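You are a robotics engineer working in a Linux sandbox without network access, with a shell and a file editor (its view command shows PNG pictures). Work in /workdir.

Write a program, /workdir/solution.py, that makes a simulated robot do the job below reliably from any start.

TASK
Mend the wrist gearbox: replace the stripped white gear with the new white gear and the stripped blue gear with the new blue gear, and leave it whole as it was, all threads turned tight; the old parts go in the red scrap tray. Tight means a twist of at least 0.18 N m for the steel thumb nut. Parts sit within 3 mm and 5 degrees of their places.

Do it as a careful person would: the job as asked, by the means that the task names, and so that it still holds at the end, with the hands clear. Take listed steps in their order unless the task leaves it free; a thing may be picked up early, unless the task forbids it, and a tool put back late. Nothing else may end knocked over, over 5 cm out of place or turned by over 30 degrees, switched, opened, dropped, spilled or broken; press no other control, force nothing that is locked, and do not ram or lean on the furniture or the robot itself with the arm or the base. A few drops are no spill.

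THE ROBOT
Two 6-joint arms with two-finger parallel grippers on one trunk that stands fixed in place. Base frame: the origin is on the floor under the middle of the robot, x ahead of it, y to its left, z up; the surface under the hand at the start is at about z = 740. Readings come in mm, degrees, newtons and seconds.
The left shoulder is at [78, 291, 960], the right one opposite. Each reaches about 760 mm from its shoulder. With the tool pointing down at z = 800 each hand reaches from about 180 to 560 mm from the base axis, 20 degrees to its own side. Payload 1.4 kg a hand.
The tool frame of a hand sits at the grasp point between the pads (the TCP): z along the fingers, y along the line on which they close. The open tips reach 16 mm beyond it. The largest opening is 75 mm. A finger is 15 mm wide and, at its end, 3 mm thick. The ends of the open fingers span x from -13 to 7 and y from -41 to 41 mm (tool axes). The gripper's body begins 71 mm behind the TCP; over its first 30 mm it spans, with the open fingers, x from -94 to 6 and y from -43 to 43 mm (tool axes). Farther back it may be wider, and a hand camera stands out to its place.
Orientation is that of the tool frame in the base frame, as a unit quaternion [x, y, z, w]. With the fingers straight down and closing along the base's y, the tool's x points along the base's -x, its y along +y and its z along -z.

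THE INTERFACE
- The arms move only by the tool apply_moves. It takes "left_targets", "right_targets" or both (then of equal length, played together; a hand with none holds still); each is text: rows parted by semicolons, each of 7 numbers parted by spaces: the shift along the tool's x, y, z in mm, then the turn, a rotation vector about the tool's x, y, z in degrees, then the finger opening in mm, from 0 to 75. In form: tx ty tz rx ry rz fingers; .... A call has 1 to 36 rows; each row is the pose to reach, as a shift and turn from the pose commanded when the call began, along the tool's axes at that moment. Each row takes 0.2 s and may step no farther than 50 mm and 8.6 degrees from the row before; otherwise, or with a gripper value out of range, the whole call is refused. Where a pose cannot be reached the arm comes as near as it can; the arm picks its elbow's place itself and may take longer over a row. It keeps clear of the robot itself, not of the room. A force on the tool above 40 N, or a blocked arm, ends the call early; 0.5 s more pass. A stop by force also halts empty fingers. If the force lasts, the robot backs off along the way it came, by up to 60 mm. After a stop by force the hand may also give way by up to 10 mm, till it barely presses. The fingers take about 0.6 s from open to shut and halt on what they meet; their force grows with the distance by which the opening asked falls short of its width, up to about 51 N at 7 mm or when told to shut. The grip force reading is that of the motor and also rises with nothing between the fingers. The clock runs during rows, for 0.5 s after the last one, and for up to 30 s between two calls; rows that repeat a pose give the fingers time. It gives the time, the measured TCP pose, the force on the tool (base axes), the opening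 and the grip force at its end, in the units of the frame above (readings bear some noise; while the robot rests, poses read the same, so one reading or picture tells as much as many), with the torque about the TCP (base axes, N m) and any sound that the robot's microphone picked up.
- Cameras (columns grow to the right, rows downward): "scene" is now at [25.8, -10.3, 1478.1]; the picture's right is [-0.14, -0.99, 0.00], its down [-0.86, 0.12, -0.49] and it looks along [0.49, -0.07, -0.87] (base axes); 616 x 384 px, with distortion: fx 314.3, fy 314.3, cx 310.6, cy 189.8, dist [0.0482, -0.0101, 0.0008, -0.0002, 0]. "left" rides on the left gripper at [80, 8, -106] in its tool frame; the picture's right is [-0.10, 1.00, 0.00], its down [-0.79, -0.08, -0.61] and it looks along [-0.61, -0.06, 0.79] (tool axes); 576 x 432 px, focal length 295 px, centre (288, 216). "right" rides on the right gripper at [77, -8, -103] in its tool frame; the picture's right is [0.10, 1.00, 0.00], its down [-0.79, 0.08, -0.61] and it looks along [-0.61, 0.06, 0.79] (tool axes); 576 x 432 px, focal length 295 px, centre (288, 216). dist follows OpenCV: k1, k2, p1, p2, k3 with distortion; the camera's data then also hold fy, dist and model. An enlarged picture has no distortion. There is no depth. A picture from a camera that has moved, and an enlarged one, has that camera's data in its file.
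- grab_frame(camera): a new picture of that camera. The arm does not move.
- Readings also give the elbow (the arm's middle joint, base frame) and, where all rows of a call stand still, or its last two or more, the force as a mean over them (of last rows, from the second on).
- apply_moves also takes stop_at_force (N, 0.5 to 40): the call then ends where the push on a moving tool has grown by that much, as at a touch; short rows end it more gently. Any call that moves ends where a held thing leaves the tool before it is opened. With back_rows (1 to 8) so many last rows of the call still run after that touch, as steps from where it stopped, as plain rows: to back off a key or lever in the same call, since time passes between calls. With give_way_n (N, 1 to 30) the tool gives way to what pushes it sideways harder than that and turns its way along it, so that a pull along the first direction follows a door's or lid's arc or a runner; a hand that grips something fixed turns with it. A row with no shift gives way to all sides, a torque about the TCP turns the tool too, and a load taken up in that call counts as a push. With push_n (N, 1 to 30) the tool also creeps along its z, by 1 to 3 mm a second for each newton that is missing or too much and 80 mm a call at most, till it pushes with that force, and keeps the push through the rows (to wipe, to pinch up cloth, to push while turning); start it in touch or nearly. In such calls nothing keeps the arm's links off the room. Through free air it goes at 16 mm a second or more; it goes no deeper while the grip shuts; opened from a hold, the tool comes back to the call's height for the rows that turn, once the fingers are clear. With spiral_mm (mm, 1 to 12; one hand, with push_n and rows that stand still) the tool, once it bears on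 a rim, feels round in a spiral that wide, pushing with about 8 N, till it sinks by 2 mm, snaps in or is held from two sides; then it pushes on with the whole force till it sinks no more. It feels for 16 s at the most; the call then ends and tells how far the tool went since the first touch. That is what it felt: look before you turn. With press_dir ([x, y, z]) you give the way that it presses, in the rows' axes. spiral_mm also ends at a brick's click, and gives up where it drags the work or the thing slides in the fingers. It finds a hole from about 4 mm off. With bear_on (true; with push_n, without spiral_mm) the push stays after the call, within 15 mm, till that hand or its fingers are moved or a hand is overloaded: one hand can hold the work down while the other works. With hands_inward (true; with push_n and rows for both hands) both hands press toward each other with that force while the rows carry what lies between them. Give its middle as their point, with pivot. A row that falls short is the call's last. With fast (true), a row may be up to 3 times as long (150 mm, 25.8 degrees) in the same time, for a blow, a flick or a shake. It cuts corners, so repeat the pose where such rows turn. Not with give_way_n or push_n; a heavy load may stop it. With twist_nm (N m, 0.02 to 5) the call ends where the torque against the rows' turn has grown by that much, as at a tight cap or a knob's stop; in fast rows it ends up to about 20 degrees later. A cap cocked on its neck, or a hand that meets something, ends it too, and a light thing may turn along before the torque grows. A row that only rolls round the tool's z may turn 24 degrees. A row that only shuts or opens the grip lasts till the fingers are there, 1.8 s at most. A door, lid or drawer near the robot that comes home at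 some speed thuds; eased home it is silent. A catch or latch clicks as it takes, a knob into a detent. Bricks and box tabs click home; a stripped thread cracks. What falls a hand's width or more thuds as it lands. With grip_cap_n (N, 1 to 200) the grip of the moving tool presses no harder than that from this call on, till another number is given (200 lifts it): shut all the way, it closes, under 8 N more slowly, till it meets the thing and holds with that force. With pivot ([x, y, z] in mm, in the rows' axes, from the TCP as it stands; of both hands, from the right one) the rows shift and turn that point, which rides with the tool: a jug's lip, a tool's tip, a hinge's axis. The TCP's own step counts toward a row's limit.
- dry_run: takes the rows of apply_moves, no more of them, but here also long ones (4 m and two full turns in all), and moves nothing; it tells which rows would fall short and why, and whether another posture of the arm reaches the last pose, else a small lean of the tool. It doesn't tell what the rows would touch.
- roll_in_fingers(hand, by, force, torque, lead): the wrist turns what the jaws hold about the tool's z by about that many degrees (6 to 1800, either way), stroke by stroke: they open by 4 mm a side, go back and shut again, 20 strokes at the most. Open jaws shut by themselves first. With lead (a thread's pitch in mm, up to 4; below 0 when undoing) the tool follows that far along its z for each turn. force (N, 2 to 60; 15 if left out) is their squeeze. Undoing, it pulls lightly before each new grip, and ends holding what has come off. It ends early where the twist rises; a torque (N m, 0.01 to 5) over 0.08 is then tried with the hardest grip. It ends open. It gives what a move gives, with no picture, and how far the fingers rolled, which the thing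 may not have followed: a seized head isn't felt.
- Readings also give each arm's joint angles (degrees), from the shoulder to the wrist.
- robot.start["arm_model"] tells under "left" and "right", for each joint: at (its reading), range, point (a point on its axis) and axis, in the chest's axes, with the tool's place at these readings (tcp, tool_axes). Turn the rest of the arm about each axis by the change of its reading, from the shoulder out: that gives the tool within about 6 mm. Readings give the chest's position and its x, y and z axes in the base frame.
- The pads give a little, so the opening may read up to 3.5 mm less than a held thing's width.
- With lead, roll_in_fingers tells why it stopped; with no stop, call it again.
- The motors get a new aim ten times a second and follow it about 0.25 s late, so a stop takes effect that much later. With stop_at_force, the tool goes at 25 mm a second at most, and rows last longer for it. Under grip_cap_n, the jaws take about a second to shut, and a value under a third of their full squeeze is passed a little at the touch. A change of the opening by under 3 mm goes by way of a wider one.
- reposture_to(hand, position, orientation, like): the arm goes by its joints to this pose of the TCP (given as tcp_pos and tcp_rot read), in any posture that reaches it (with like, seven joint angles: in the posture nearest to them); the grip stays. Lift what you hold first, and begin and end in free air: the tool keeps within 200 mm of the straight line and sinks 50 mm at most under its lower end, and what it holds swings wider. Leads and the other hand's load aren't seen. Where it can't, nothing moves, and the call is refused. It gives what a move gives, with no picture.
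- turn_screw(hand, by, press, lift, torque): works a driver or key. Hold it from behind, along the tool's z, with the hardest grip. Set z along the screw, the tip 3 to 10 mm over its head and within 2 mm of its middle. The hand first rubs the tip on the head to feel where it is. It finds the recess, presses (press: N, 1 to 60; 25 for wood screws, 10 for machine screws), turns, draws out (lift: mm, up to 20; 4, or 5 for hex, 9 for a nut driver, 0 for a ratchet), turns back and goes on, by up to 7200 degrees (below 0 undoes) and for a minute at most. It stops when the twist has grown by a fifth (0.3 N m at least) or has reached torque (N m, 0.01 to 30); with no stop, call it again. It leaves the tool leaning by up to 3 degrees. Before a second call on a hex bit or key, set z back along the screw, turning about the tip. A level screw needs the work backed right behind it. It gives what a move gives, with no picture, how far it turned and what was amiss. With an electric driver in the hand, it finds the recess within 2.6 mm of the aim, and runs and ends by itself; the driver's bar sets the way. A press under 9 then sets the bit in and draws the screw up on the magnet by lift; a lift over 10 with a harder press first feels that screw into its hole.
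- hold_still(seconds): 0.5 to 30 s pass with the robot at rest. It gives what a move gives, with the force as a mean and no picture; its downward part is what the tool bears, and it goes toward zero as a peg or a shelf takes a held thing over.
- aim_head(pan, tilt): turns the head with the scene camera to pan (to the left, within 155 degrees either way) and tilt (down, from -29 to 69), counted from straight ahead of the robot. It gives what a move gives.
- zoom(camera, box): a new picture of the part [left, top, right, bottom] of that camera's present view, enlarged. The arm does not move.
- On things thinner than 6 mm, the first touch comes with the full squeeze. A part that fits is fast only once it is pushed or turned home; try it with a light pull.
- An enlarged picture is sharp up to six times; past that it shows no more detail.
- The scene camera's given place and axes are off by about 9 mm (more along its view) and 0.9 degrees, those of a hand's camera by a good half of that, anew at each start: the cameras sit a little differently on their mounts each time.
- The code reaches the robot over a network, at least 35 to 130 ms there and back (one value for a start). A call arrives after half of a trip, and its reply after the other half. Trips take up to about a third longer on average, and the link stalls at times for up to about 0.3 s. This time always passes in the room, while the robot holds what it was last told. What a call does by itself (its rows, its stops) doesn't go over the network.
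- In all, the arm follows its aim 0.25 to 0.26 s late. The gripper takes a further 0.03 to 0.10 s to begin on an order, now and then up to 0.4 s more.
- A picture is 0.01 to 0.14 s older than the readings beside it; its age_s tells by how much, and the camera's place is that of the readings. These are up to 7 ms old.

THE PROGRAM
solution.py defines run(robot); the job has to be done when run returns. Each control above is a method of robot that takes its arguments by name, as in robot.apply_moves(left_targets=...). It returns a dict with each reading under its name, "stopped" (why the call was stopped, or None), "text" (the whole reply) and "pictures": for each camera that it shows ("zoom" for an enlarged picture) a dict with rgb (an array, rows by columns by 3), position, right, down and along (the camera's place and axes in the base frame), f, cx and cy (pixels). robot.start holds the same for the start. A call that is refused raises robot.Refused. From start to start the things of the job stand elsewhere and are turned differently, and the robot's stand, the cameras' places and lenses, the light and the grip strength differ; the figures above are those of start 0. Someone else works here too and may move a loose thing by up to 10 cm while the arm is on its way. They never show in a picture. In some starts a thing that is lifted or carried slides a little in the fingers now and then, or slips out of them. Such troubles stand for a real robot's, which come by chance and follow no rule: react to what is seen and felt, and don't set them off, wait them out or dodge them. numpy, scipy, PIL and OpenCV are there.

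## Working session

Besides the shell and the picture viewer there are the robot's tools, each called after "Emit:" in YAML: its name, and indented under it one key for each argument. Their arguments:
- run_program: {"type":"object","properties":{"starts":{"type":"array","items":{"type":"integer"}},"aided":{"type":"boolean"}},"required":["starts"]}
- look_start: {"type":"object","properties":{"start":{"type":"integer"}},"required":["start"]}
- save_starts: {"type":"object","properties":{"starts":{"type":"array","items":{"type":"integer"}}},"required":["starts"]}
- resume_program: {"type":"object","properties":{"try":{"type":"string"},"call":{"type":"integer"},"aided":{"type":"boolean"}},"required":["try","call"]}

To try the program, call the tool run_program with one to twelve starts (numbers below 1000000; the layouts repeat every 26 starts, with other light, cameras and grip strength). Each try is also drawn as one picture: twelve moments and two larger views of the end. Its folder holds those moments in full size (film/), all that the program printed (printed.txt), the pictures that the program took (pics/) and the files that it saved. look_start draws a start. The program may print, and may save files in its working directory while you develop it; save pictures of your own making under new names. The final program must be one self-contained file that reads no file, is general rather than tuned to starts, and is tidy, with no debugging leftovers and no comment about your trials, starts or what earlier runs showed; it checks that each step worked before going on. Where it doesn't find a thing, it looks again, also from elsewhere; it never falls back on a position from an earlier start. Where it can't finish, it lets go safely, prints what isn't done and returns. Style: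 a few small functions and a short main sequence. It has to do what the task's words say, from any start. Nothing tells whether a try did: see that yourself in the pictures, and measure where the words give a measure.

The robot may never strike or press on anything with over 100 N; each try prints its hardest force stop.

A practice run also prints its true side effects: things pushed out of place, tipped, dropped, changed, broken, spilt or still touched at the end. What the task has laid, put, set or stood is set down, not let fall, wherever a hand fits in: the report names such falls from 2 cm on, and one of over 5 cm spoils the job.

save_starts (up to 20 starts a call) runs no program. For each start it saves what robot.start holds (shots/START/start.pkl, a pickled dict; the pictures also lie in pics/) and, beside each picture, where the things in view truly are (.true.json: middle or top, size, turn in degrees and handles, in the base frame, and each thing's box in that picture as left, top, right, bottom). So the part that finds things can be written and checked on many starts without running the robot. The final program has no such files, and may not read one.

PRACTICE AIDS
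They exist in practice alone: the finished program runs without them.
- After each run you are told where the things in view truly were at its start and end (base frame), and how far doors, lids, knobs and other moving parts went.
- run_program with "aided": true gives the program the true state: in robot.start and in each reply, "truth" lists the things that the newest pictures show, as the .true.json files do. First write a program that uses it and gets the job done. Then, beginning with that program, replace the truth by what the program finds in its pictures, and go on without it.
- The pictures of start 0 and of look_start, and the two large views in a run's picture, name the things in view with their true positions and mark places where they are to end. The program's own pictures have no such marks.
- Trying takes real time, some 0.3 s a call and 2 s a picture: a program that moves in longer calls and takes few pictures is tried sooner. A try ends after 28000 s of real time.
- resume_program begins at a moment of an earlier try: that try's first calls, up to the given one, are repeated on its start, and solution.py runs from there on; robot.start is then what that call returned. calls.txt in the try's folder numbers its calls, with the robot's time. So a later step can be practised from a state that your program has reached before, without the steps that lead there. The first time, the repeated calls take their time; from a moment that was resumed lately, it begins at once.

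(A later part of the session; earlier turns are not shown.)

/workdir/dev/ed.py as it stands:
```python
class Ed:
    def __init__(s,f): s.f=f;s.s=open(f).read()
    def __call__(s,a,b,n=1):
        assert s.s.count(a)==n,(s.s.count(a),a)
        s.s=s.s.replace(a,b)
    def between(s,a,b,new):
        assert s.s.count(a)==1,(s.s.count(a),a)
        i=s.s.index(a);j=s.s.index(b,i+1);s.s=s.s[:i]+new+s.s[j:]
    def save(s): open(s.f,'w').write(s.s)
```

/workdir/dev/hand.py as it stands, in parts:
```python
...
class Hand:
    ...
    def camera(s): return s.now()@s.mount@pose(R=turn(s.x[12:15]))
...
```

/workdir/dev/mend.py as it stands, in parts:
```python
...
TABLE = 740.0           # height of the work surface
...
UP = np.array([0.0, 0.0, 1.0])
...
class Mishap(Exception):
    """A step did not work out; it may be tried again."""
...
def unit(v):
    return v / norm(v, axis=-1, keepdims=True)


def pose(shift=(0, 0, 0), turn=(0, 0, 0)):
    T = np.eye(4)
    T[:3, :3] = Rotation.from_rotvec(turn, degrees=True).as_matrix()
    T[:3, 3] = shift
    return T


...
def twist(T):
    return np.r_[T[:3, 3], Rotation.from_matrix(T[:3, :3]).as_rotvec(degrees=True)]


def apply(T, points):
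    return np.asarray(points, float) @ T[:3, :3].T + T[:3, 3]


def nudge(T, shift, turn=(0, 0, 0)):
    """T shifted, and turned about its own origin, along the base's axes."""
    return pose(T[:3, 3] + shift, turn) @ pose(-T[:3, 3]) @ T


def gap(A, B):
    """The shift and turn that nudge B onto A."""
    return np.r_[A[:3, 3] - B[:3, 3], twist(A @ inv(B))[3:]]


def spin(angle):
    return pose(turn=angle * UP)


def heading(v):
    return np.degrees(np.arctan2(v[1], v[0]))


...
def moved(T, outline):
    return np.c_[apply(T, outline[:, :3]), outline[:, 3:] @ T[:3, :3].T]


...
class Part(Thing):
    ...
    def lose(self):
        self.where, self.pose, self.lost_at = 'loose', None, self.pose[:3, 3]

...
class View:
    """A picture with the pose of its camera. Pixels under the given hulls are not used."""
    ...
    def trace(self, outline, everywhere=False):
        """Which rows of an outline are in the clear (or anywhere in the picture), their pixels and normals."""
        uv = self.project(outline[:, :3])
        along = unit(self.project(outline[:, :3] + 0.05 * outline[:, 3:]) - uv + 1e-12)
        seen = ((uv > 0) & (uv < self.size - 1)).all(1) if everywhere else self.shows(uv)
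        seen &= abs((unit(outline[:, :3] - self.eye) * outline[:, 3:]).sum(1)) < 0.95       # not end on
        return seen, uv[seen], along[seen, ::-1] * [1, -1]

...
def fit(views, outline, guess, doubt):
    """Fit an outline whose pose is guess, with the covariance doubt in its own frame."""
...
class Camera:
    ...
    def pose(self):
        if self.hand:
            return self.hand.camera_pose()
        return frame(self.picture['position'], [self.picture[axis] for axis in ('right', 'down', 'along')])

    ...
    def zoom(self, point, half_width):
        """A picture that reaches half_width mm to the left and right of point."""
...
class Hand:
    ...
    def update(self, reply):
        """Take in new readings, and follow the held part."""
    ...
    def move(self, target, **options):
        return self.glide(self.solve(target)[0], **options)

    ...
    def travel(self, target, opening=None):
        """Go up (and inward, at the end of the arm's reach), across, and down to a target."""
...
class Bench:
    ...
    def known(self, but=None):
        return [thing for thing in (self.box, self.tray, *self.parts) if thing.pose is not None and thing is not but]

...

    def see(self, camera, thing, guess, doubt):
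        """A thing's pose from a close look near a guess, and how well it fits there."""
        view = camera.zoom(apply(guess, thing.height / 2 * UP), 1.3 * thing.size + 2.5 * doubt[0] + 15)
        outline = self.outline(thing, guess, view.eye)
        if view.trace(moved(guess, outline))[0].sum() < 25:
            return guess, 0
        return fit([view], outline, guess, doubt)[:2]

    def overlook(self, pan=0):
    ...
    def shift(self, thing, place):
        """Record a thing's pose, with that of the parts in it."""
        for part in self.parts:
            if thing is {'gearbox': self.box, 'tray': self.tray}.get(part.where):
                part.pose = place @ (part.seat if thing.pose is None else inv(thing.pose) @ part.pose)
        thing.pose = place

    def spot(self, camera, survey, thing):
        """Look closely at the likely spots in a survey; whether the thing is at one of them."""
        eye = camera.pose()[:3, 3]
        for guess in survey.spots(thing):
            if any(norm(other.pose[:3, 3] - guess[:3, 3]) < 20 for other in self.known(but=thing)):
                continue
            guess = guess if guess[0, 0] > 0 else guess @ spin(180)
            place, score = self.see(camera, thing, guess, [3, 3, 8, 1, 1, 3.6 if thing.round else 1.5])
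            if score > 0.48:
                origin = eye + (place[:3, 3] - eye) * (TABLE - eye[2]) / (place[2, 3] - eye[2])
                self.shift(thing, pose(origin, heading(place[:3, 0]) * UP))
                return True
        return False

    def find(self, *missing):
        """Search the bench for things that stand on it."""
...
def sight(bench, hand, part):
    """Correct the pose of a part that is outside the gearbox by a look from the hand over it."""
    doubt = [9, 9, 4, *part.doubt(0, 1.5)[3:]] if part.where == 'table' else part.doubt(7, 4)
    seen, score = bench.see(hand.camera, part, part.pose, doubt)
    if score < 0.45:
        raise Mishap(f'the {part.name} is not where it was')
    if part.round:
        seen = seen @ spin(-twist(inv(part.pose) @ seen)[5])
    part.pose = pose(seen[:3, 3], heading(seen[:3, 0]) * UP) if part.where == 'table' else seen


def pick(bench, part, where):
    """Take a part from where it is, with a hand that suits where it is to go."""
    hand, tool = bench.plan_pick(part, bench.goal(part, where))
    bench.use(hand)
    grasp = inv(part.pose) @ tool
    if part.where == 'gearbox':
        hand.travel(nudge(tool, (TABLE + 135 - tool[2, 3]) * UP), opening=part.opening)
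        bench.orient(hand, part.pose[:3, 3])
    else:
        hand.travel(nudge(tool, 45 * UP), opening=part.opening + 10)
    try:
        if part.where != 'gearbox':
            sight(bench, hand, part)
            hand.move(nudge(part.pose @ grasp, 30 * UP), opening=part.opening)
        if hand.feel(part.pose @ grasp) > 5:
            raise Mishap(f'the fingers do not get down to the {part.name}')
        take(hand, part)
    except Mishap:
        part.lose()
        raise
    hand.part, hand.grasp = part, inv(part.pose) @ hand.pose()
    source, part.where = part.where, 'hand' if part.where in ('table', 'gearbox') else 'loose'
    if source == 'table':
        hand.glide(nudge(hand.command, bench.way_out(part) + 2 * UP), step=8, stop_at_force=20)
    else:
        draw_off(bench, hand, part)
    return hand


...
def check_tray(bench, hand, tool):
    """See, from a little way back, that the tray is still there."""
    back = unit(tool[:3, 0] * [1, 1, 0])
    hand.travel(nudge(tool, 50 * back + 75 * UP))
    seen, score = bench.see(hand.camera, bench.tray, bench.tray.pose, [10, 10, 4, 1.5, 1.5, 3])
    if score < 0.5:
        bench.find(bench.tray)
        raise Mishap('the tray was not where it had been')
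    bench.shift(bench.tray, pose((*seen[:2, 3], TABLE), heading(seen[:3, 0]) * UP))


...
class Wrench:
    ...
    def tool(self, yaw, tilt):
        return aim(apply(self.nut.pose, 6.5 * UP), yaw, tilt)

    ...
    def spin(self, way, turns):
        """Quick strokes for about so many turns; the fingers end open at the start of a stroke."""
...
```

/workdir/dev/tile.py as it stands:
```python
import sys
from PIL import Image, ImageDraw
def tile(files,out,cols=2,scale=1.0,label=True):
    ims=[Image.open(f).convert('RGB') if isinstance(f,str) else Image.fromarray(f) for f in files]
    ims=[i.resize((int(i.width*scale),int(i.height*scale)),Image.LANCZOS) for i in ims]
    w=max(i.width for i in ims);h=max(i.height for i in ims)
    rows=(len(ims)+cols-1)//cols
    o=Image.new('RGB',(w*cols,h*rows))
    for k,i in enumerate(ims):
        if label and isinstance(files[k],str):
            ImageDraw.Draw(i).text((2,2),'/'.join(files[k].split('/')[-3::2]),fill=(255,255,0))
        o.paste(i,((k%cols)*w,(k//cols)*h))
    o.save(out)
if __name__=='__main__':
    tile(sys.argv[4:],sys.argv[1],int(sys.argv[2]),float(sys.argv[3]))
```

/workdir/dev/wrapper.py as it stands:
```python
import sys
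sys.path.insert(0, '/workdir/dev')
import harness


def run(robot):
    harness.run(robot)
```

```bash
cd /workdir; cat dev/exp.py | head -120; grep -h "bearing bar" runs/0[3-4]*/log.txt | grep -i "see" | head -30
```

```text
from mend import *
import mend
def capture(H):
    def slide(bench,hand,seat):
        part=hand.part;over=nudge(seat,(bench.box.pose[2,3]+part.entry-seat[2,3])*UP)
        over=over@spin(wrap(heading(part.pose[:3,0])-heading(over[:3,0])))
        for off in [(0,0),(1,0),(0,1),(-1,0),(0,-1),(-1,-1),(-1,1),(1,1),(1,-1),(2,0),(0,2),(-2,0),(0,-2),(0,0),(-3,0),(-2,-2),(-2,2),(0,0)]:
            line_up(hand,nudge(over,(*off,0)))
            a=gap(part.pose,over)[:3]
            t=[t['centre'] for t in hand.robot.grab_frame(camera=hand.name)['truth'] if 'nut' in t['name'] and t['centre'][2]>840]
            hand.rise(seat[2,3]-4-part.pose[2,3],step=3,stop_at_force=8)
            b=gap(part.pose,over)[:3];c=''
            if b[2]>-3:
                hand.rise(seat[2,3]-4-part.pose[2,3],step=3,stop_at_force=13);c=gap(part.pose,over)[:3]
            H.log('CAP',off,'hover',a,t,'end',b,c)
            hand.rise(over[2,3]+12-part.pose[2,3],step=4,stop_at_force=25);hand.resync()
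            hand.move(nudge(over,9*UP)@hand.grasp,step=15,rest=1)
        raise Stuck('experiment over')
    mend.slide_on=slide


def breakaway(H):
    def measure(bench,nut,tag):
        w=Wrench(bench,nut);w.approach(1);take(w.hand,nut);out=[]
        for k in range(24):
            w.hand.turn(nut.pose[:3,3],2)
            t=[t for t in w.hand.robot.grab_frame(camera=w.hand.name)['truth'] if 'nut' in t['name'] and abs(t['centre'][1]-H.G.gy-nut.seat[1,3])<9]
            out.append('%.2f/%s'%(w.hand.get('moment')[2],[v for k,v in t[0].items() if 'yaw' in k or 'turn' in k] if t else ''))
        H.log('BREAK',tag,w.hand.name,' '.join(out))
        w.leave()
    def steps(bench):
        yield 'find',prepare
        for nut in bench.nuts[:1]:
            yield 'measure',measure,nut,'original'
            yield 'off',unscrew,nut
            yield 'aside',bring,nut,'table'
            yield 'on',screw_on,nut
            yield 'measure',measure,nut,'retightened'
    H.steps=steps


def curve(H):
    def measure(bench,nut):
        w=Wrench(bench,nut);w.approach(-1)
        def angle():
            t=[t for t in w.hand.robot.grab_frame(camera=w.hand.name)['truth'] if 'nut' in t['name'] and abs(t['centre'][1]-H.G.gy-nut.seat[1,3])<9]
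            return ' '.join('%d'%v for k,v in t[0].items() if 'yaw' in k or 'turn' in k) if t else ''
        take(w.hand,nut);w.hand.turn(nut.pose[:3,3],-30)
        w.hand.grip(nut.opening);w.hand.turn(nut.pose[:3,3],0.01);take(w.hand,nut)
        w.hand.turn(nut.pose[:3,3],30)
        for limit in (0.33,0.48,0.65):
            out=[];n=0
            for k in range(26):
                w.hand.turn(nut.pose[:3,3],-4);n+=1;m=w.hand.get('moment')[2]
                out.append('%.2f/%s'%(m,angle())+(' SOUND' if 'crack' in w.hand.reply['text'] else ''))
                if m>limit: break
            H.log('CURVE on',limit,w.hand.name,' '.join(out));out=[]
            w.hand.grip(nut.opening);take(w.hand,nut)
            for k in range(min(n,14)):
                w.hand.turn(nut.pose[:3,3],4);out.append('%.2f/%s'%(w.hand.get('moment')[2],angle()))
            H.log('CURVE off',limit,w.hand.name,' '.join(out))
        w.leave()
    def measure(bench,nut):
        w=Wrench(bench,nut);w.approach(-1)
        def angle():
            t=[t for t in w.hand.robot.grab_frame(camera=w.hand.name)['truth'] if 'nut' in t['name'] and abs(t['centre'][1]-H.G.gy-nut.seat[1,3])<9]
            return ' '.join('%d'%v for k,v in t[0].items() if 'yaw' in k or 'turn' in k) if t else ''
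        take(w.hand,nut)
        for limit in (0.33,0.48,0.65):
            out=[];n=0
            for k in range(26):
                w.hand.turn(nut.pose[:3,3],-4);n+=1;m=w.hand.get('moment')[2]
                out.append('%.2f/%s'%(m,angle())+(' SOUND' if 'crack' in w.hand.reply['text'] else ''))
                if m>limit: break
            H.log('CURVE on',limit,w.hand.name,' '.join(out));out=[]
            w.hand.grip(nut.opening);take(w.hand,nut)
            for k in range(n):
                w.hand.turn(nut.pose[:3,3],4);out.append('%.2f/%s'%(w.hand.get('moment')[2],angle()))
            H.log('CURVE off',limit,w.hand.name,' '.join(out))
        w.leave()
    def steps(bench):
        yield 'find',prepare
        for nut in bench.nuts: yield 'measure',measure,nut
    H.steps=steps


def firm(H):
    def measure(bench,nut):
        w=Wrench(bench,nut);w.approach(-1)
        H.say(nut.name,w.hand.name,'%.2f'%w.tighten(),w.leave())
    def steps(bench):
        yield 'find',prepare
        for nut in bench.nuts: yield 'measure',measure,nut
    H.steps=steps


def watch(H):
    """Pictures and truth round the tipping of a part."""
    f=mend.tip_upright
    def shot(hand,tag,part):
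        v=H.G.bench.head.zoom(hand.pose()[:3,3],170)
        r=hand.robot.grab_frame(camera=hand.name)
        H.log('WATCH',tag,'est',apply(part.pose,part.height*UP),'tip %d'%tipped(part.pose),[(t['centre'],t['tilt']) for t in r['truth'] if t['name']==H.short(part)])
    def g(hand):
        part=hand.part;glide=hand.glide
        def gl(*a,**k):
            r=glide(*a,**k);shot(hand,str(k),part);return r
        shot(hand,'touch',part);hand.glide=gl
        try: f(hand)
        finally: del hand.glide
    mend.tip_upright=g


def freeze(H):
    def g(hand): raise Stuck('frozen')
    mend.tip_upright=g


def watch2(H):
    f=mend.tip_upright;count=[0]
```

```bash
cd /workdir; ls runs/*/log.txt | wc -l; grep -H " see .*bearing bar" runs/0[2-4]*/log.txt | cut -c1-170 | head -40; grep -H " see .*bearing bar" runs/*/log.txt | wc -l; ls runs/*/ov/*.pkl.gz | wc -l; nproc
```

```text
68
runs/021_start0/log.txt: 123   291 see left bearing bar 0.80 [305.9 -41.4 787.1] lean [-0.3 -0.1] d [-1.1 -0.1 -0.8 -0.5 -0.4 -0. ] est-true [-0.8 -3.6  2.1]
runs/021_start0/log.txt: 127   297 see left bearing bar 0.87 [309.  -40.5 741.7] lean [-0.9 -0.2] d [ 0.3 -1.1 -1.6 -1.1 -0.3 -0.1] est-true [-1.7 -5.7  1.7]
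runs/021_start0/log.txt: 318   533 see left bearing bar 0.87 [308.6 -39.4 740.5] lean [-0.7 -0.1] d [-0.4  1.1  0.5 -0.7 -0.1 -0.1] est-true [-2.1 -4.6  0.5]
runs/021_start0/log.txt: 325   542 see left bearing bar 0.82 [430.6  47.6 859.3] lean [-0.5 -0.5] d [-1.9  1.1  0.1 -0.7 -0.6  0. ] est-true [-1.2 -0.5 -0.7]
runs/021_start0/log.txt: 338   556 see left bearing bar 0.70 [482.3  46.  818.7] lean [-0.1  0. ] d [ 0.5 -1.  -0.4 -0.  -0.1  0.1] est-true [ 0.5 -1.  -1.3]
runs/021_start57/log.txt: 124   288 see right bearing bar 0.86 [ 382.5 -220.1  783.4] lean [-0.  -0.2] d [-0.2 -0.5 -1.1  0.3 -0.2 -0.1] est-true [-2.7  1.5 -0.6]
runs/021_start57/log.txt: 128   294 see right bearing bar 0.87 [ 385.  -220.6  740.6] lean [ 0.  -1.4] d [ 0.5 -0.3  1.   0.1 -1.3  0.3] est-true [-2.3  1.   0.6]
runs/022_start1/log.txt: 139   306 see right bearing bar 0.77 [ 308.4 -160.6  783.1] lean [-0.  -0.6] d [-0.3  0.1 -1.   0.1 -0.6 -0.1] est-true [-2.7 -0.2  2.1]
runs/022_start1/log.txt: 146   314 see right bearing bar 0.86 [ 309.7 -160.3  742.1] lean [0.1 0.3] d [ 1.1 -0.3 -0.6  0.3 -0.2 -0.1] est-true [-2.3  0.1  2.1]
runs/022_start1/log.txt: 313   528 see right bearing bar 0.86 [ 309.9 -159.9  741.6] lean [ 0.1 -0.1] d [ 0.2  0.4  1.6  0.1 -0.1 -0. ] est-true [-2.1  0.5  1.6]
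runs/022_start1/log.txt: 324   541 see right bearing bar 0.74 [440.3 -97.3 857.5] lean [-0.2  0.2] d [-0.4  1.7 -0.3 -0.1  0.1  0.3] est-true [-0.8  3.4 -0.5]
runs/022_start1/log.txt: 336   553 see right bearing bar 0.77 [ 492.7 -100.3  819.3] lean [ 0.2 -0.2] d [ 0.4 -0.1  0.6  0.1  0.   0.1] est-true [ 0.6  0.5 -0.7]
runs/022_start17/log.txt: 138   312 see right bearing bar 0.87 [ 339.6 -201.2  785.4] lean [-0.1  0.3] d [-0.5 -0.1 -0.1  0.1  0.4  0.1] est-true [-2.6 -0.6  1.4]
runs/022_start17/log.txt: 143   320 see right bearing bar 0.89 [ 339.9 -201.   741.6] lean [0.  0.4] d [ 0.9 -0.4 -0.1  0.1  0.   0.2] est-true [-2.3 -0.4  1.6]
runs/022_start19/log.txt: 141   315 see right bearing bar 0.83 [ 307.8 -118.7  784.8] lean [-0.1  0.3] d [-0.7  0.9 -0.3  0.   0.1 -0. ] est-true [-2.4 -0.7  2.8]
runs/022_start19/log.txt: 148   324 see right bearing bar 0.74 [ 308.  -120.   743.3] lean [-0.   0.5] d [ 0.6 -0.3  0.   0.1  0.  -0. ] est-true [-3.2 -0.   3.3]
runs/022_start3/log.txt: 144   321 see left bearing bar 0.86 [310.1   1.2 784.8] lean [0.4 0.2] d [-0.  -0.   1.  -0.1  0.3 -0.3] est-true [-0.9 -0.8  1.8]
runs/022_start3/log.txt: 151   331 see left bearing bar 0.91 [308.1   1.2 741.8] lean [-0.4  0.5] d [ 1.2 -0.1 -3.5 -0.2  0.2  0.1] est-true [-1.9 -1.7  1.8]
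runs/022_start3/log.txt: 329   569 see left bearing bar 0.90 [309.    1.9 741.2] lean [-0.3  0.2] d [ 0.9  0.7  1.2 -0.3  0.2  0.3] est-true [-1.  -1.   1.2]
runs/022_start3/log.txt: 337   578 see left bearing bar 0.88 [435.3  58.5 856.2] lean [0.5 0.1] d [ 0.1 -0.6 -1.4 -0.2  0.3 -0.1] est-true [ 0.1 -0.1  0.2]
runs/022_start3/log.txt: 348   590 see left bearing bar 0.79 [488.4  55.1 820.3] lean [-0.2 -0.2] d [-0.2 -0.6  0.5 -0.   0.1 -0. ] est-true [1.2 0.6 0.3]
runs/022_start4/log.txt: 142   330 see right bearing bar 0.86 [309.8 100.1 786.1] lean [-0.2 -0.2] d [-0.9  1.  -0.3  0.1 -0.4 -0. ] est-true [-0.6  2.8  5.1]
runs/022_start4/log.txt: 149   340 see right bearing bar 0.88 [310.6 100.9 744.9] lean [0.5 0.1] d [ 1.3  0.3 -1.   0.6 -0.1  0.1] est-true [-0.8  2.6  4.9]
runs/022_start4/log.txt: 306   560 see right bearing bar 0.88 [311.1 100.8 743.7] lean [ 0.7 -0. ] d [ 0.4 -0.1  3.7  0.7 -0.   0.1] est-true [-0.4  2.5  3.7]
runs/022_start4/log.txt: 314   571 see right bearing bar 0.86 [433.9 -59.7 860.2] lean [0.4 0. ] d [-0.3  0.1  0.   0.9 -0.1 -0.1] est-true [-0.5  1.5 -0.8]
runs/022_start4/log.txt: 329   588 see right bearing bar 0.79 [486.3 -57.1 819.7] lean [ 0.2 -0.1] d [ 0.9  1.   0.9  0.2 -0.1  0.1] est-true [-0.1  1.9 -0.3]
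runs/022_start57/log.txt: 138   310 see right bearing bar 0.88 [ 308.1 -221.6  782.9] lean [ 0.  -0.3] d [ 0.  -1.1 -1.4  0.2 -0.3 -0.2] est-true [-2.2  1.9  0.9]
runs/022_start57/log.txt: 143   317 see right bearing bar 0.88 [ 309.7 -221.6  742.1] lean [-0.1 -1.2] d [ 0.8 -0.5  1.5  0.  -1.1  0.3] est-true [-1.6  1.9  2.1]
runs/022_start57/log.txt: 309   564 see right bearing bar 0.87 [ 310.1 -221.9  741.4] lean [ 0. -0.] d [ 0.4 -0.3  1.4  0.  -0.   0. ] est-true [-1.1  1.5  1.4]
runs/022_start57/log.txt: 317   573 see right bearing bar 0.85 [ 420.4 -145.2  857.8] lean [0.3 0. ] d [-0.9  1.2 -0.1  0.2 -0.2  0.2] est-true [ 0.1  1.9 -0.2]
runs/022_start57/log.txt: 328   585 see right bearing bar 0.79 [ 472.  -144.9  819.4] lean [-0.1 -0.5] d [ 0.5 -0.   0.8 -0.2 -0.3 -0.1] est-true [ 0.6 -0.3 -0.6]
runs/022_start6/log.txt: 139   326 see left bearing bar 0.86 [ 324.8 -118.6  785.9] lean [0.  0.2] d [-0.2 -0.8 -0.9 -0.1  0.2  0.1] est-true [0.  0.7 0.9]
runs/022_start6/log.txt: 144   333 see left bearing bar 0.92 [ 324.8 -119.   741.6] lean [-0.1 -0.6] d [-0.4 -0.3  0.9 -0.1 -0.7 -0.2] est-true [-1.   0.3  1.6]
runs/022_start6/log.txt: 313   573 see left bearing bar 0.92 [ 323.9 -119.7  741.2] lean [-0.1  0. ] d [-0.9 -0.7  1.2 -0.1  0.  -0.1] est-true [-1.9 -0.4  1.2]
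runs/022_start6/log.txt: 322   585 see left bearing bar 0.82 [414.9  57.3 858.9] lean [ 0.4 -1.7] d [ 4.5  0.   0.2 -0.1 -1.6  0.2] est-true [-1.  -1.   0.9]
runs/022_start6/log.txt: 339   608 see left bearing bar 0.75 [461.4  57.9 820.5] lean [ 0.  -0.5] d [ 0.7  0.9  1.5  0.6 -0.2  0.2] est-true [0.6 2.4 0.5]
runs/022_start68/log.txt: 140   308 see right bearing bar 0.89 [ 308.7 -198.1  785.4] lean [ 0.6 -0.1] d [-0.7  1.1 -0.6  0.4 -0.1  0. ] est-true [-1.8  2.3  1.4]
runs/022_start68/log.txt: 145   315 see right bearing bar 0.88 [ 310.1 -199.6  741.4] lean [0.4 0.1] d [ 1.2 -0.2  0.2  0.3 -0.   0.1] est-true [-2.5  1.8  1.4]
runs/022_start68/log.txt: 345   615 see right bearing bar 0.88 [ 310.4 -199.4  741.1] lean [ 0.5 -0.1] d [ 0.3  0.2  1.1  0.5 -0.1 -0. ] est-true [-2.1  1.9  1.1]
runs/022_start68/log.txt: 354   626 see right bearing bar 0.87 [ 427.3 -151.1  858.4] lean [0.6 0.1] d [-0.9  0.7 -0.3  0.6 -0.   0.2] est-true [-0.4  2.2  0.4]
126
1887
2
```

```bash
cd /workdir; grep -H " see .*bearing bar" runs/*/log.txt | awk '{print $8}' | sort -n | tr '\n' ' '; echo; grep -H " see .*bearing bar" runs/*/log.txt | awk '$8<0.66' | cut -c1-190
echo; for n in "thumb nut" "brass gear" "new white" "new blue" "stripped blue" "stripped white" "tray"; do echo "$n: $(grep -h " see [lr].*$n" runs/0[2-4]*/log.txt | grep -o "$n[a-z ]* [0-9]\.[0-9][0-9]" | awk '{print $NF}' | sort -n | awk '{a[NR]=$1} END{printf "n %d min %s p5 %s p20 %s med %s", NR,a[1],a[int(NR*.05)+1],a[int(NR*.2)+1],a[int(NR/2)+1]}')"; done
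cat > /tmp/barfalse.py <<'E'
import sys,json,glob,gzip,pickle,re
sys.path.insert(0,'/workdir/dev')
from mend import *
np.set_printoptions(precision=1,suppress=True,linewidth=200)
def load(f):
    vs,outline,guess,doubt=pickle.load(gzip.open(f))
    out=[]
    for d in vs:
        v=View.__new__(View);v.__dict__.update(d);v.image=cv2.GaussianBlur(d['raw'].astype(np.float32),(0,0),0.8);out.append(v)
    return out,outline,guess,doubt
rows=[]
for lg in sorted(glob.glob('/workdir/runs/*/log.txt')):
    for l in open(lg):
        m=re.match(r'\s*(\d+)\s+\d+ see (left|right) bearing bar (\S+)',l)
        if m:
            f=lg[:-7]+'ov/%04d.pkl.gz'%int(m[1])
            if glob.glob(f): rows.append(f)
print(len(rows))
k=0
for f in rows:
    try: vs,outline,guess,doubt=load(f)
    except Exception as e: continue
    if np.ndim(doubt)==1 and doubt[0]==9:
        k+=1
        if k>10: break
        T,s,_=fit(vs,outline,guess,doubt)
        res=[]
        for dy in (-90,-56,-31,-15,15,31,56,90):
            T2,s2,_=fit(vs,outline,T@pose((0,dy,0)),doubt)
            res.append('%d:%.2f(%.0f)'%(dy,s2,(inv(T)@T2)[1,3]))
        print(f[14:30],'%.2f'%s,' '.join(res),flush=True)
E
time python3 /tmp/barfalse.py
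```

```text
0.18 0.20 0.22 0.26 0.50 0.62 0.66 0.68 0.70 0.70 0.70 0.71 0.71 0.72 0.73 0.73 0.74 0.74 0.74 0.75 0.75 0.75 0.76 0.76 0.76 0.76 0.77 0.77 0.77 0.78 0.78 0.79 0.79 0.79 0.79 0.79 0.80 0.80 0.80 0.80 0.81 0.82 0.82 0.82 0.83 0.83 0.83 0.84 0.84 0.85 0.85 0.85 0.85 0.85 0.85 0.85 0.85 0.85 0.85 0.85 0.85 0.86 0.86 0.86 0.86 0.86 0.86 0.86 0.86 0.86 0.86 0.86 0.86 0.86 0.86 0.86 0.87 0.87 0.87 0.87 0.87 0.87 0.87 0.87 0.87 0.87 0.87 0.87 0.87 0.87 0.88 0.88 0.88 0.88 0.88 0.88 0.88 0.88 0.88 0.88 0.88 0.88 0.88 0.88 0.88 0.88 0.88 0.89 0.89 0.89 0.89 0.89 0.89 0.89 0.89 0.89 0.89 0.89 0.90 0.90 0.90 0.90 0.90 0.91 0.92 0.92 
runs/025_start12/log.txt: 395   698 see scene bearing bar 0.22 [495.6 -59.6 816.8] lean [-0.3 -0.4] d [-4.8 -3.1 -3.2 -0.3 -0.4  0.5] est-true [173.2 -35.2  76.8]
runs/025_start13/log.txt: 159   361 see scene bearing bar 0.50 [496.6  41.1 822.2] lean [ 0.  -2.6] d [-1.2  0.   2.2  0.  -2.6  0.2] est-true [-1.4 -0.   2.2]
runs/025_start19/log.txt: 412   693 see scene bearing bar 0.26 [487.5 -32.8 818.5] lean [ 0.4 -0.1] d [-3.2  0.1 -1.5  0.4 -0.1 -0.2] est-true [173.7  88.1  78.5]
runs/028_start11/log.txt: 210   406 see scene bearing bar 0.20 [471.8  70.2 814.5] lean [ 0.8 -0.4] d [-6.9  3.4 -5.5  0.8 -0.4 -2.5] est-true [100.1 185.4  74.5]
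runs/028_start11/log.txt: 386   637 see scene bearing bar 0.18 [471.4  70.2 814.4] lean [ 0.9 -0.9] d [-7.3  3.3 -5.6  0.9 -0.9 -2.6] est-true [ 99.7 185.4  74.4]
runs/028_start11/log.txt: 412   671 see left bearing bar 0.62 [479.1  65.8 820.3] lean [ 0.  -0.2] d [0.4 0.  0.4 0.1 0.  0.1] est-true [ 0.4 -1.   0.3]

thumb nut: n 307 min 0.08 p5 0.52 p20 0.62 med 0.69
brass gear: n 232 min 0.05 p5 0.11 p20 0.55 med 0.67
new white: n 82 min 0.00 p5 0.63 p20 0.68 med 0.73
new blue: n 86 min 0.12 p5 0.17 p20 0.66 med 0.73
stripped blue: n 46 min 0.50 p5 0.54 p20 0.58 med 0.67
stripped white: n 46 min 0.50 p5 0.55 p20 0.57 med 0.67
tray: n 46 min 0.71 p5 0.78 p20 0.80 med 0.84
114
022_start1/ov/03 0.84 -90:0.49(-89) -56:0.55(-32) -31:0.55(-31) -15:0.84(-0) 15:0.84(0) 31:0.67(6) 56:0.49(16) 90:0.46(57)
022_start3/ov/03 0.90 -90:0.42(-57) -56:0.39(-33) -31:0.66(-6) -15:0.90(-0) 15:0.90(0) 31:0.90(0) 56:0.57(32) 90:0.53(63)
022_start4/ov/03 0.86 -90:0.52(-89) -56:0.56(-32) -31:0.86(-0) -15:0.86(-0) 15:0.86(0) 31:0.67(6) 56:0.38(34) 90:0.39(65)
022_start57/ov/0 0.87 -90:0.55(-88) -56:0.58(-32) -31:0.58(-32) -15:0.87(-0) 15:0.87(0) 31:0.64(6) 56:0.61(9) 90:0.41(57)
022_start6/ov/03 0.91 -90:0.40(-63) -56:0.40(-33) -31:0.66(-6) -15:0.91(-0) 15:0.91(0) 31:0.63(7) 56:0.59(32) 90:0.54(63)
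022_start68/ov/0 0.88 -90:0.60(-88) -56:0.56(-32) -31:0.89(-0) -15:0.89(-0) 15:0.88(0) 31:0.64(6) 56:0.88(0) 90:0.38(64)
025_start12/ov/0 0.88 -90:0.53(-88) -56:0.55(-32) -31:0.88(-0) -15:0.88(-0) 15:0.88(0) 31:0.65(6) 56:0.65(6) 90:0.39(57)
025_start12/ov/0 0.85 -90:0.52(-88) -56:0.51(-32) -31:0.85(-0) -15:0.85(-0) 15:0.86(0) 31:0.67(6) 56:0.66(7) 90:0.39(57)
025_start19/ov/0 0.77 -90:0.33(-68) -56:0.43(-32) -31:0.76(-0) -15:0.76(-0) 15:0.77(0) 31:0.76(0) 56:0.53(8) 90:0.30(65)
025_start19/ov/0 0.76 -90:0.35(-74) -56:0.47(-22) -31:0.62(-6) -15:0.76(-0) 15:0.76(0) 31:0.76(0) 56:0.45(11) 90:0.34(65)
real	0m47.195s
user	0m56.503s
sys	0m1.447s
```

```bash
cd /workdir; cat > /tmp/e.py <<'E'
from ed import Ed
rep=Ed('/workdir/dev/mend.py')
rep('''    def see(self, camera, thing, guess, doubt):
        """A thing's pose from a close look near a guess, and how well it fits there."""
        view = camera.zoom(apply(guess, thing.height / 2 * UP), 1.3 * thing.size + 2.5 * doubt[0] + 15)
        outline = self.outline(thing, guess, view.eye)
        if view.trace(moved(guess, outline))[0].sum() < 25:
            return guess, 0
        return fit([view], outline, guess, doubt)[:2]
''','''    def match(self, view, thing, guess, doubt):
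        """A thing's pose in a view, near a guess, and how well it fits there."""
        outline = self.outline(thing, guess, view.eye)
        if view.trace(moved(guess, outline))[0].sum() < 25:
            return guess, 0
        return fit([view], outline, guess, doubt)[:2]

    def see(self, camera, thing, guess, doubt):
        """The same from a close look. The bar half fits anywhere along its length, so that is searched too."""
        view = camera.zoom(apply(guess, thing.height / 2 * UP), 1.3 * thing.size + 2.5 * doubt[0] + 15)
        seen, score = self.match(view, thing, guess, doubt)
        if thing is self.bar and 0.3 < score < 0.75:
            wider = np.maximum(doubt, [0, 9, 0, 0, 0, 0])
            others = [self.match(view, thing, seen @ pose((0, y, 0)), wider) for y in range(-110, 111, 20)]
            return max((seen, score), *others, key=lambda fitted: fitted[1] + 0.05 * (fitted[0] is seen))
        return seen, score
''')
rep('''    if score < 0.45:
        raise Mishap(f'the {part.name} is not where it was')
    if part.round:
        seen = seen @ spin(-twist(inv(part.pose) @ seen)[5])
    part.pose = pose(seen[:3, 3], heading(seen[:3, 0]) * UP) if part.where == 'table' else seen
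''','''    if score < 0.45:
        part.lose()
        raise Mishap(f'the {part.name} is not where it was')
    change = twist(inv(part.pose) @ seen)
    seen = seen @ spin(-change[5] * part.round)
    part.pose = pose(seen[:3, 3], heading(seen[:3, 0]) * UP) if part.where == 'table' else seen
    if norm(change[:3]) > 25:
        raise Mishap(f'the {part.name} has been moved')
''')
rep('''        hand.travel(nudge(tool, 45 * UP), opening=part.opening + 10)
    try:
        if part.where != 'gearbox':
            sight(bench, hand, part)
            hand.move(nudge(part.pose @ grasp, 30 * UP), opening=part.opening)
        if hand.feel''','''        hand.travel(nudge(tool, 45 * UP), opening=part.opening + 10)
        sight(bench, hand, part)
        hand.move(nudge(part.pose @ grasp, 30 * UP), opening=part.opening)
    try:
        if hand.feel''')
rep.save()
E
PYTHONPATH=dev python3 /tmp/e.py; diff dev/mend.py dev/mend_v7.py | wc -l
cat > /tmp/trayfalse.py <<'E'
import sys,json,glob,gzip,pickle,re
sys.path.insert(0,'/workdir/dev')
from mend import *
def load(f):
    vs,outline,guess,doubt=pickle.load(gzip.open(f))
    out=[]
    for d in vs:
        v=View.__new__(View);v.__dict__.update(d);v.image=cv2.GaussianBlur(d['raw'].astype(np.float32),(0,0),0.8);out.append(v)
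    return out,outline,guess,doubt
rows=[]
for lg in sorted(glob.glob('/workdir/runs/*/log.txt')):
    for l in open(lg):
        m=re.match(r'\s*(\d+)\s+\d+ see (left|right) red scrap tray (\S+)',l)
        if m:
            f=lg[:-7]+'ov/%04d.pkl.gz'%int(m[1])
            if glob.glob(f): rows.append(f)
print(len(rows))
for f in rows[::5]:
    vs,outline,guess,doubt=load(f)
    T,s,_=fit(vs,outline,guess,doubt)
    res=[]
    for d in ((-90,0),(-60,0),(-40,0),(40,0),(60,0),(90,0),(0,-90),(0,-60),(0,-40),(0,40),(0,60),(0,90)):
        T2,s2,_=fit(vs,outline,T@pose((*d,0)),doubt)
        res.append('%.2f(%.0f)'%(s2,norm((inv(T)@T2)[:2,3])))
    print(f[14:26],'%.2f'%s,' '.join(res),flush=True)
E
time python3 /tmp/trayfalse.py
```

```text
36
42
022_start1/o 0.85 0.15(50) 0.12(32) 0.43(21) 0.58(30) 0.54(28) 0.43(55) 0.33(43) 0.72(3) 0.85(0) 0.73(0) 0.84(0) 0.21(77)
022_start3/o 0.88 0.42(35) 0.15(37) 0.56(19) 0.60(21) 0.61(36) 0.39(67) 0.37(70) 0.88(0) 0.88(0) 0.88(0) 0.76(4) 0.37(55)
022_start6/o 0.87 0.26(47) 0.15(33) 0.53(16) 0.64(10) 0.60(27) 0.25(93) 0.29(80) 0.68(2) 0.77(3) 0.87(0) 0.30(70) 0.32(70)
025_start12/ 0.84 0.25(46) 0.11(31) 0.52(14) 0.60(29) 0.61(34) 0.28(62) 0.29(69) 0.31(70) 0.80(6) 0.75(5) 0.43(61) 0.44(61)
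027_start15/ 0.92 0.31(36) 0.11(34) 0.51(21) 0.64(27) 0.65(36) 0.28(87) 0.18(71) 0.75(1) 0.75(1) 0.80(3) 0.31(79) 0.31(79)
027_start21/ 0.81 0.17(45) 0.09(30) 0.61(12) 0.57(30) 0.57(42) 0.44(62) 0.29(72) 0.23(74) 0.71(2) 0.85(2) 0.34(41) 0.40(65)
028_start18/ 0.85 0.18(46) 0.12(26) 0.40(27) 0.61(31) 0.56(37) 0.26(72) 0.31(46) 0.38(33) 0.85(0) 0.85(0) 0.84(0) 0.17(106)
028_start23/ 0.83 0.18(49) 0.11(31) 0.44(22) 0.59(12) 0.63(39) 0.38(53) 0.29(67) 0.30(67) 0.83(0) 0.76(3) 0.34(53) 0.36(60)
028_start8/o 0.87 0.20(47) 0.14(32) 0.57(16) 0.62(31) 0.61(35) 0.22(103) 0.34(51) 0.42(36) 0.65(13) 0.76(0) 0.87(0) 0.23(70)
real	1m7.448s
user	1m17.798s
sys	0m2.059s
```

```bash
cd /workdir; cat runs/0[3-4]*/printed.txt | sed 's/^[0-9]* //' | grep -v "tight\|mended" | cut -c1-70 | sort | uniq -c | sort -rn | head -30
cat > /tmp/e.py <<'E'
from ed import Ed
rep=Ed('/workdir/dev/mend.py')
rep('''    """See, from a little way back, that the tray is still there."""
    back = unit(tool[:3, 0] * [1, 1, 0])
    hand.travel(nudge(tool, 50 * back + 75 * UP))
    seen, score = bench.see(hand.camera, bench.tray, bench.tray.pose, [10, 10, 4, 1.5, 1.5, 3])
    if score < 0.5:
        bench.find(bench.tray)
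        raise Mishap('the tray was not where it had been')
    bench.shift(bench.tray, pose((*seen[:2, 3], TABLE), heading(seen[:3, 0]) * UP))
''','''    """See, from a little way back or else with the head, that the tray is still there."""
    back, before = unit(tool[:3, 0] * [1, 1, 0]), bench.tray.pose
    hand.travel(nudge(tool, 50 * back + 75 * UP))
    seen, score = bench.see(hand.camera, bench.tray, before, [10, 10, 4, 1.5, 1.5, 3])
    if score > 0.68:
        bench.shift(bench.tray, pose((*seen[:2, 3], TABLE), heading(seen[:3, 0]) * UP))
    else:
        bench.find(bench.tray)
    if norm(gap(bench.tray.pose, before)) > 25:
        raise Mishap('the tray has been moved')
''')
rep('''            if any(norm(other.pose[:3, 3] - guess[:3, 3]) < 20 for other in self.known(but=thing)):''',
'''            if thing.round and any(norm(gap(other.pose, guess)[:3]) < 20 for other in self.known(but=thing)):''')
rep.save()
E
PYTHONPATH=dev python3 /tmp/e.py
P=runs/045_start1240/pics; python3 dev/tile.py /tmp/a.png 3 0.75 $P/421_zoom.png $P/422_zoom.png $P/423_zoom.png $P/424_zoom.png $P/425_zoom.png $P/426_zoom.png; tail -14 runs/045_start1240/calls.txt | tr '\n' ';'
```

```text
     14 the left thumb nut does not find its pin
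     14 the brass gear does not come to stand
     12 done
      8 the brass gear slipped out of the fingers
      3    []
      2 the right arm was stopped: stopped in row 1 (right hand): the held thi
      2 the new blue gear is not where it was
      2 the brass gear is not where it was
      2 the bearing bar is not where it was
      2 left thumb nut left 0.51 True
      2 [('steel thumb nut', [490.0, 38.0, 837.0], 0), ('steel thumb nut', [37
      1 the right thumb nut slipped out of the fingers
      1 the right thumb nut is not where it was
      1 the right camera does not make out the gearbox
      1 the left thumb nut slipped out of the fingers
      1 the left arm was stopped: stopped in row 3 (left hand): the held thing
      1 the fingers missed the stripped blue gear
      1 the fingers missed the new blue gear
      1 the fingers missed the left thumb nut
      1 the fingers do not get down to the bearing bar
      1 the bearing bar has not gone home
      1 start 715.0 [('left', 0.0, 39.5, [478.5, 37.9, 843.4], [-4.4, -7.2, 2.
      1 start 714.0 [('left', 37.6, 0.1, [477.2, 47.3, 842.9], [-0.271, 0.951,
      1 right thumb nut right 0.52 True
      1 right thumb nut right 0.51 True
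      1 right thumb nut right 0.48 True
      1 right thumb nut right 0.46 True
      1 o32 715.2 [('left', 31.5, 0.0, [498.3, 48.6, 843.8], [-0.284, 0.941, 0
      1 o28 716.2 [('left', 27.5, 0.0, [498.7, 48.5, 843.4], [-0.287, 0.94, 0.
      1 o24 717.6 [('left', 25.0, 7.4, [499.3, 48.0, 843.6], [-0.287, 0.94, 0.
368 655.5 s zoom;369 657.0 s apply_moves;370 657.9 s reposture_to;371 661.5 s apply_moves;372 662.6 s aim_head;373 662.8 s grab_frame;374 662.9 s zoom;375 663.0 s zoom;376 663.2 s zoom;377 664.5 s zoom;378 665.5 s zoom;379 670.1 s zoom;380 670.5 s zoom;381 675.6 s zoom;
```

View /tmp/a.png

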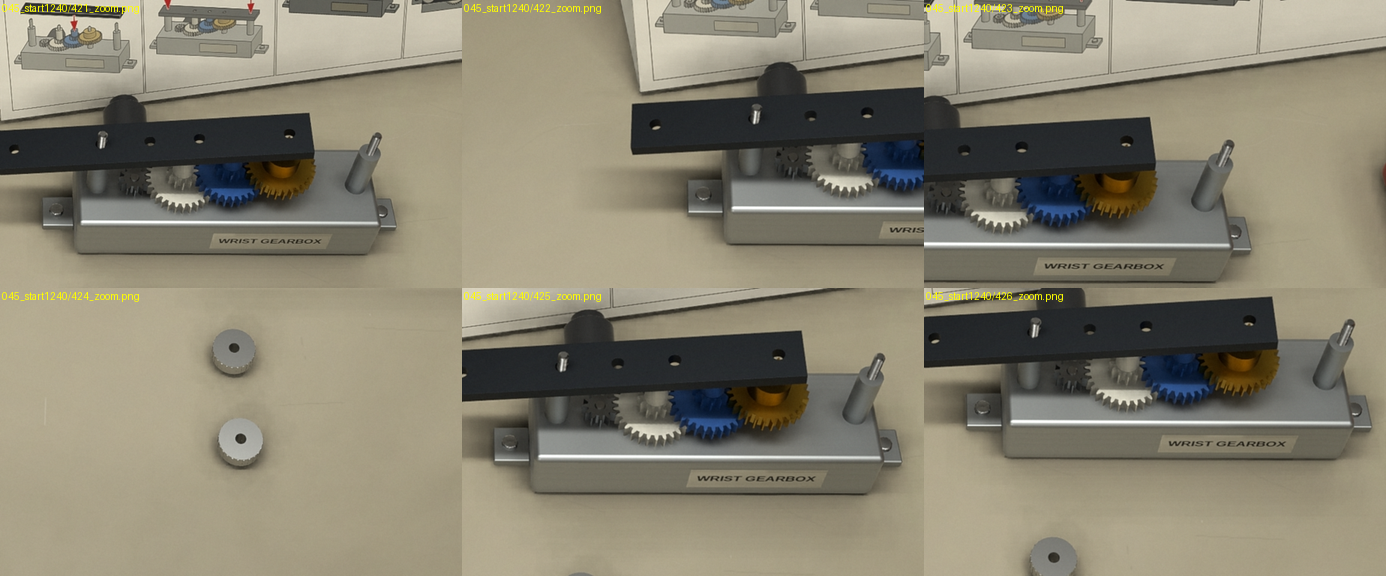

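Emit:
save_starts:
  starts: [1240]

```text
shots/1240: start.pkl, pics/000_scene.true.json, pics/000_right.true.json, pics/000_left.true.json
```

```bash
cd /workdir; cp dev/wrapper.py solution.py; echo '{"rebuild":"045_start1240","call":371,"gy":-150,"step":12,"until":13,"lost":"bearing bar","lost_at":[490,-150,820]}' > dev/cfg.json
```

```text
(no output)
```

Emit:
resume_program:
  try: "045_start1240"
  call: 371
  aided: true

```text
start 1240: the program ran to its end; ended at 852 s after 122 calls; force stops 0; side effects: none; picture: runs/047_start1240/film.png
truly, at the start (base frame, mm): white gear middle [452.0, 104.0, 759.0], turned 108.0 degrees; blue gear middle [575.0, 241.0, 755.0], turned -177.0 degrees; brass gear middle [490.0, -182.0, 809.0], turned -90.0 degrees; bearing bar middle [490.0, -150.0, 824.0], turned -90.0 degrees; steel thumb nut middle [490.0, -62.0, 835.0], turned -90.0 degrees; steel thumb nut middle [490.0, -238.0, 835.0], turned -90.0 degrees; stripped white gear middle [490.0, -118.0, 800.0], turned -90.0 degrees; stripped blue gear middle [490.0, -150.0, 804.0], turned -90.0 degrees; red scrap tray top [490.0, -440.0, 744.0], turned -90.0 degrees; red scrap tray middle [490.0, -440.0, 754.0], turned -90.0 degrees
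truly, at the end (base frame, mm): white gear middle [490.0, -118.0, 800.0], turned 90.0 degrees; blue gear middle [490.0, -150.0, 804.0], turned 174.0 degrees; brass gear middle [490.0, -182.0, 809.0], turned -101.0 degrees; bearing bar middle [490.0, -151.0, 824.0], turned -90.0 degrees; steel thumb nut middle [385.0, -74.0, 747.0], turned 67.0 degrees; steel thumb nut middle [326.0, -75.0, 747.0], turned 140.0 degrees; stripped white gear middle [491.0, -473.0, 763.0], turned -118.0 degrees; stripped blue gear middle [491.0, -409.0, 759.0], turned -124.0 degrees; red scrap tray top [490.0, -440.0, 744.0], turned -90.0 degrees; red scrap tray middle [490.0, -440.0, 754.0], turned -90.0 degrees
394 the left camera does not make out the gearbox
398 the left camera does not make out the gearbox
412 the right camera does not make out the gearbox
485 the bearing bar has not gone home
493 done
```

```bash
cd /workdir; grep -v "  \. \|START" runs/047_start1240/log.txt | cut -c1-190
```

```text
 371     0 > find gearbox red scrap tray new white gear new blue gear
 371     0 see scene gearbox 0.19 [348.9 434.9 746.9] lean [1.6 0.3] d [ 0.9 -1.1  6.9  1.6  0.3  0.5] 
 371     0 see scene gearbox 0.20 [583.2 439.2 743.4] lean [ 2. -0.] d [-2.8  1.2  3.4  2.  -0.   0.3] 
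 371     0 see scene gearbox 0.71 [ 495.2 -153.6  757. ] lean [ 0.  -0.9] d [-8.8  0.4 17.   0.  -0.9 -0.3] 
 371     0 see scene red scrap tray 0.86 [ 495.4 -446.7  751.3] lean [-0.7  0.3] d [-8.6  5.3 11.3 -0.7  0.3 -0.7] 
 371     0 see scene new white gear 0.75 [460.3 101.8 752. ] lean [ 0.1 -0.4] d [-7.7 -2.2 12.   0.1 -0.4  0.1] 
 371     0 see scene new blue gear 0.71 [587.7 241.1 749.9] lean [ 0.1 -0.3] d [-6.3 -2.9  9.9  0.1 -0.3  3.4] 
 380   675 state left thumb nut table [385.0, -74.0, 747.0] 0
 380   675 state right thumb nut table [326.0, -75.0, 747.0] 0
 380   675 state bearing bar loose [489.0, -93.0, 830.0] 8
 380   675 state brass gear gearbox [490.0, -182.0, 809.0] 0
 380   675 state stripped blue gear tray [491.0, -409.0, 759.0] 0
 380   675 state stripped white gear tray [491.0, -473.0, 763.0] 0
 380   675 state new white gear gearbox [490.0, -118.0, 800.0] 0
 380   675 state new blue gear gearbox [490.0, -150.0, 804.0] 0
 383   682 mount left 0.81 [  79.1    2.6 -107.1]
 385   682 orient left 0.53 d [ 22.3   8.4 -12.9   4.1   3.    2.2] off [ 22.3   8.4 -12.9   4.1   3.    2.2]
 390   688 orient left 0.57 d [-2.4 -1.1  0.2 -0.5  0.4 -0.5] off [ 22.4   7.1 -15.2   3.7   3.1   1.7]
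 394   694 orient left 0.15 d [ 1.   0.4  0.2  0.  -0.2  0.1] off [ 18.7   5.3 -16.4   3.4   4.7   1.7]
 394   694 PRINT the left camera does not make out the gearbox
 398   698 orient left 0.43 d [ 0. -0.  0. -0. -0.  0.] off [ 19.4   7.1 -11.1   3.7   3.6   1.8]
 398   698 PRINT the left camera does not make out the gearbox
 402   703 orient left 0.63 d [ 0.5  1.3 -0.5 -0.2 -0.6  0. ] off [ 25.6   8.5 -15.    3.5   1.9   1.7]
 406   714 mount right 0.82 [  86.1  -10.1 -111. ]
 408   714 orient right 0.55 d [ 14.8 -10.1  -0.6   0.2   2.5   0.9] off [ 14.8 -10.1  -0.6   0.2   2.5   0.9]
 412   720 orient right 0.46 d [ 0.  0.  0. -0. -0.  0.] off [15.1 -8.9 -0.7  0.5  2.4  0.9]
 412   720 PRINT the right camera does not make out the gearbox
 416   725 orient right 0.53 d [ 0.3 -0.5 -0.8  0.3  0.4  0.1] off [ 14.9 -11.3  -1.9   0.2   3.    0.9]
 420   729 orient right 0.58 d [-0.4  1.5  0.9 -0.1 -0.  -0.2] off [14.8 -9.1 -0.1  0.3  2.8  0.9]
 420   729 ==== STEP 12 fit the bearing bar real 93
 420   729 > hunt bearing bar
 426   735 see scene bearing bar 0.17 [ 510.  -162.3  824.4] lean [-0.8 -3. ] d [ 4.  -5.1  4.4 -0.9 -3.   3.3] est-true [  4.8 -62.1  -1.6]
 427   735 look_round scene bearing bar [534.7 -37.2] 3s 0.22 [598.7 -10.  748.6] tip 4 est-true [ 92.6  90.6 -77.4]
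 428   735 look_round scene bearing bar [ 562.6 -236.9] 8s 0.37 [ 599.7 -206.1  795.2] tip 12 est-true [  95.3 -104.7  -30.9]
 429   735 look_round scene bearing bar [336.3 -76.1] 6s 0.00
 430   735 look_round scene bearing bar [ 500.5 -472.4] 4s 0.20 [ 472.6 -474.3  743.5] tip 3 est-true [ -31.1 -374.4  -82.5]
 431   735 look_round scene bearing bar [ 490. -150.] 9s 0.47 [ 478.  -148.6  801. ] tip 18 est-true [-28.3 -48.7 -25.2]
 432   735 look_round scene bearing bar [ 476.5 -148.7] 10s 0.47 [ 475.9 -148.   804.1] tip 18 est-true [-30.4 -48.1 -22.1]
 435   763 look_round right bearing bar [534.7 -37.2] 14s 0.46 [489.1 -87.6 846. ] tip 22 est-true [-16.5  14.   19.7]
 436   763 look_round right bearing bar [488.9 -85.8] 17s 0.63 [503.6 -99.2 824.7] tip 8 est-true [-1.7  1.6 -1.4]
 436   763 note bearing bar loose tip 8 [([489.0, -93.0, 830.0], 8)]
 436   763 > pick bearing bar gearbox
 436   763 plan right 2s tilt 13 head 88 slope -0.02 needed 22 width 30
 440   787 see right bearing bar 0.84 [ 503.4 -100.3  823.4] lean [-8. -1.] d [-0.3 -1.1 -1.2  0.3 -0.1  0. ] est-true [-2.   0.4 -2.6]
 443   792 > draw_off right bearing bar
 444   794 < draw_off bearing bar to seat [-3.2 56.9 26.  -8.1 -0.8 -1.3]
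 444   794 > put right gearbox
 444   794 > lay_aside right
 444   794 > set_down right
 449   800 see right bearing bar 0.80 [398.9  77.4 785. ] lean [-0.5 -0.1] d [-0.5 -0.5  0.7 -0.2 -0.3 -0.1] est-true [-3.2  0.1  1. ]
 452   807 > release right loose
 456   810 see right bearing bar 0.86 [398.5  78.7 741.3] lean [ 0.  -0.2] d [ 0.4 -0.1 -0.9  0.2 -0.6 -0. ] est-true [-4.7  1.4  1.3]
 456   810 note bearing bar table tip 0 [([386.0, 84.0, 744.0], 0)]
 456   810 > pick bearing bar gearbox
 456   810 plan right 1s tilt 22 head 89 slope 0.00 needed 22 width 30
 462   817 see right bearing bar 0.87 [398.4  78.6 740.7] lean [-0.  -0.6] d [-0.1 -0.1  0.7 -0.  -0.6 -0. ] est-true [-4.8  1.3  0.7]
 466   823 > put right gearbox
 466   823 > install right
 471   828 see right bearing bar 0.87 [ 455.3 -157.1  857.9] lean [-0.3  0.3] d [-0.2 -0.3 -0.1  0.1  0.1 -0.1] est-true [-1.7  1.9 -0.1]
 473   828 orient right 0.57 d [ 2.1  0.2  1.5 -0.4  1.   0.5] off [16.9 -8.8  1.2  0.4  3.6  1. ]
 474   832 > line_up right
 480   838 < line_up bearing bar to seat [ 0.3  0.  22.9 -0.  -0.2 -0.1]
 480   838 > slide_on right
 481   841 < slide_on bearing bar to seat [-0.5  0.5  0.5  0.2  0.   0.1]
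 481   841 > release right gearbox
 485   844 see right bearing bar 0.75 [ 504.5 -154.9  822.5] lean [0.1 0.1] d [-1.   1.7  2.  -0.1  0.1 -0.6] est-true [-1.5  3.2  2.5]
 485   844 PRINT the bearing bar has not gone home
 485   844 > hunt bearing bar
 493   852 see scene bearing bar 0.52 [ 505.4 -155.6  821.4] lean [-0.4 -3.8] d [-0.7  1.6  1.4 -0.4 -3.8 -0.7] est-true [-0.9  2.6  1.3]
 493   852 PRINT done
 493   852 end real 322
```

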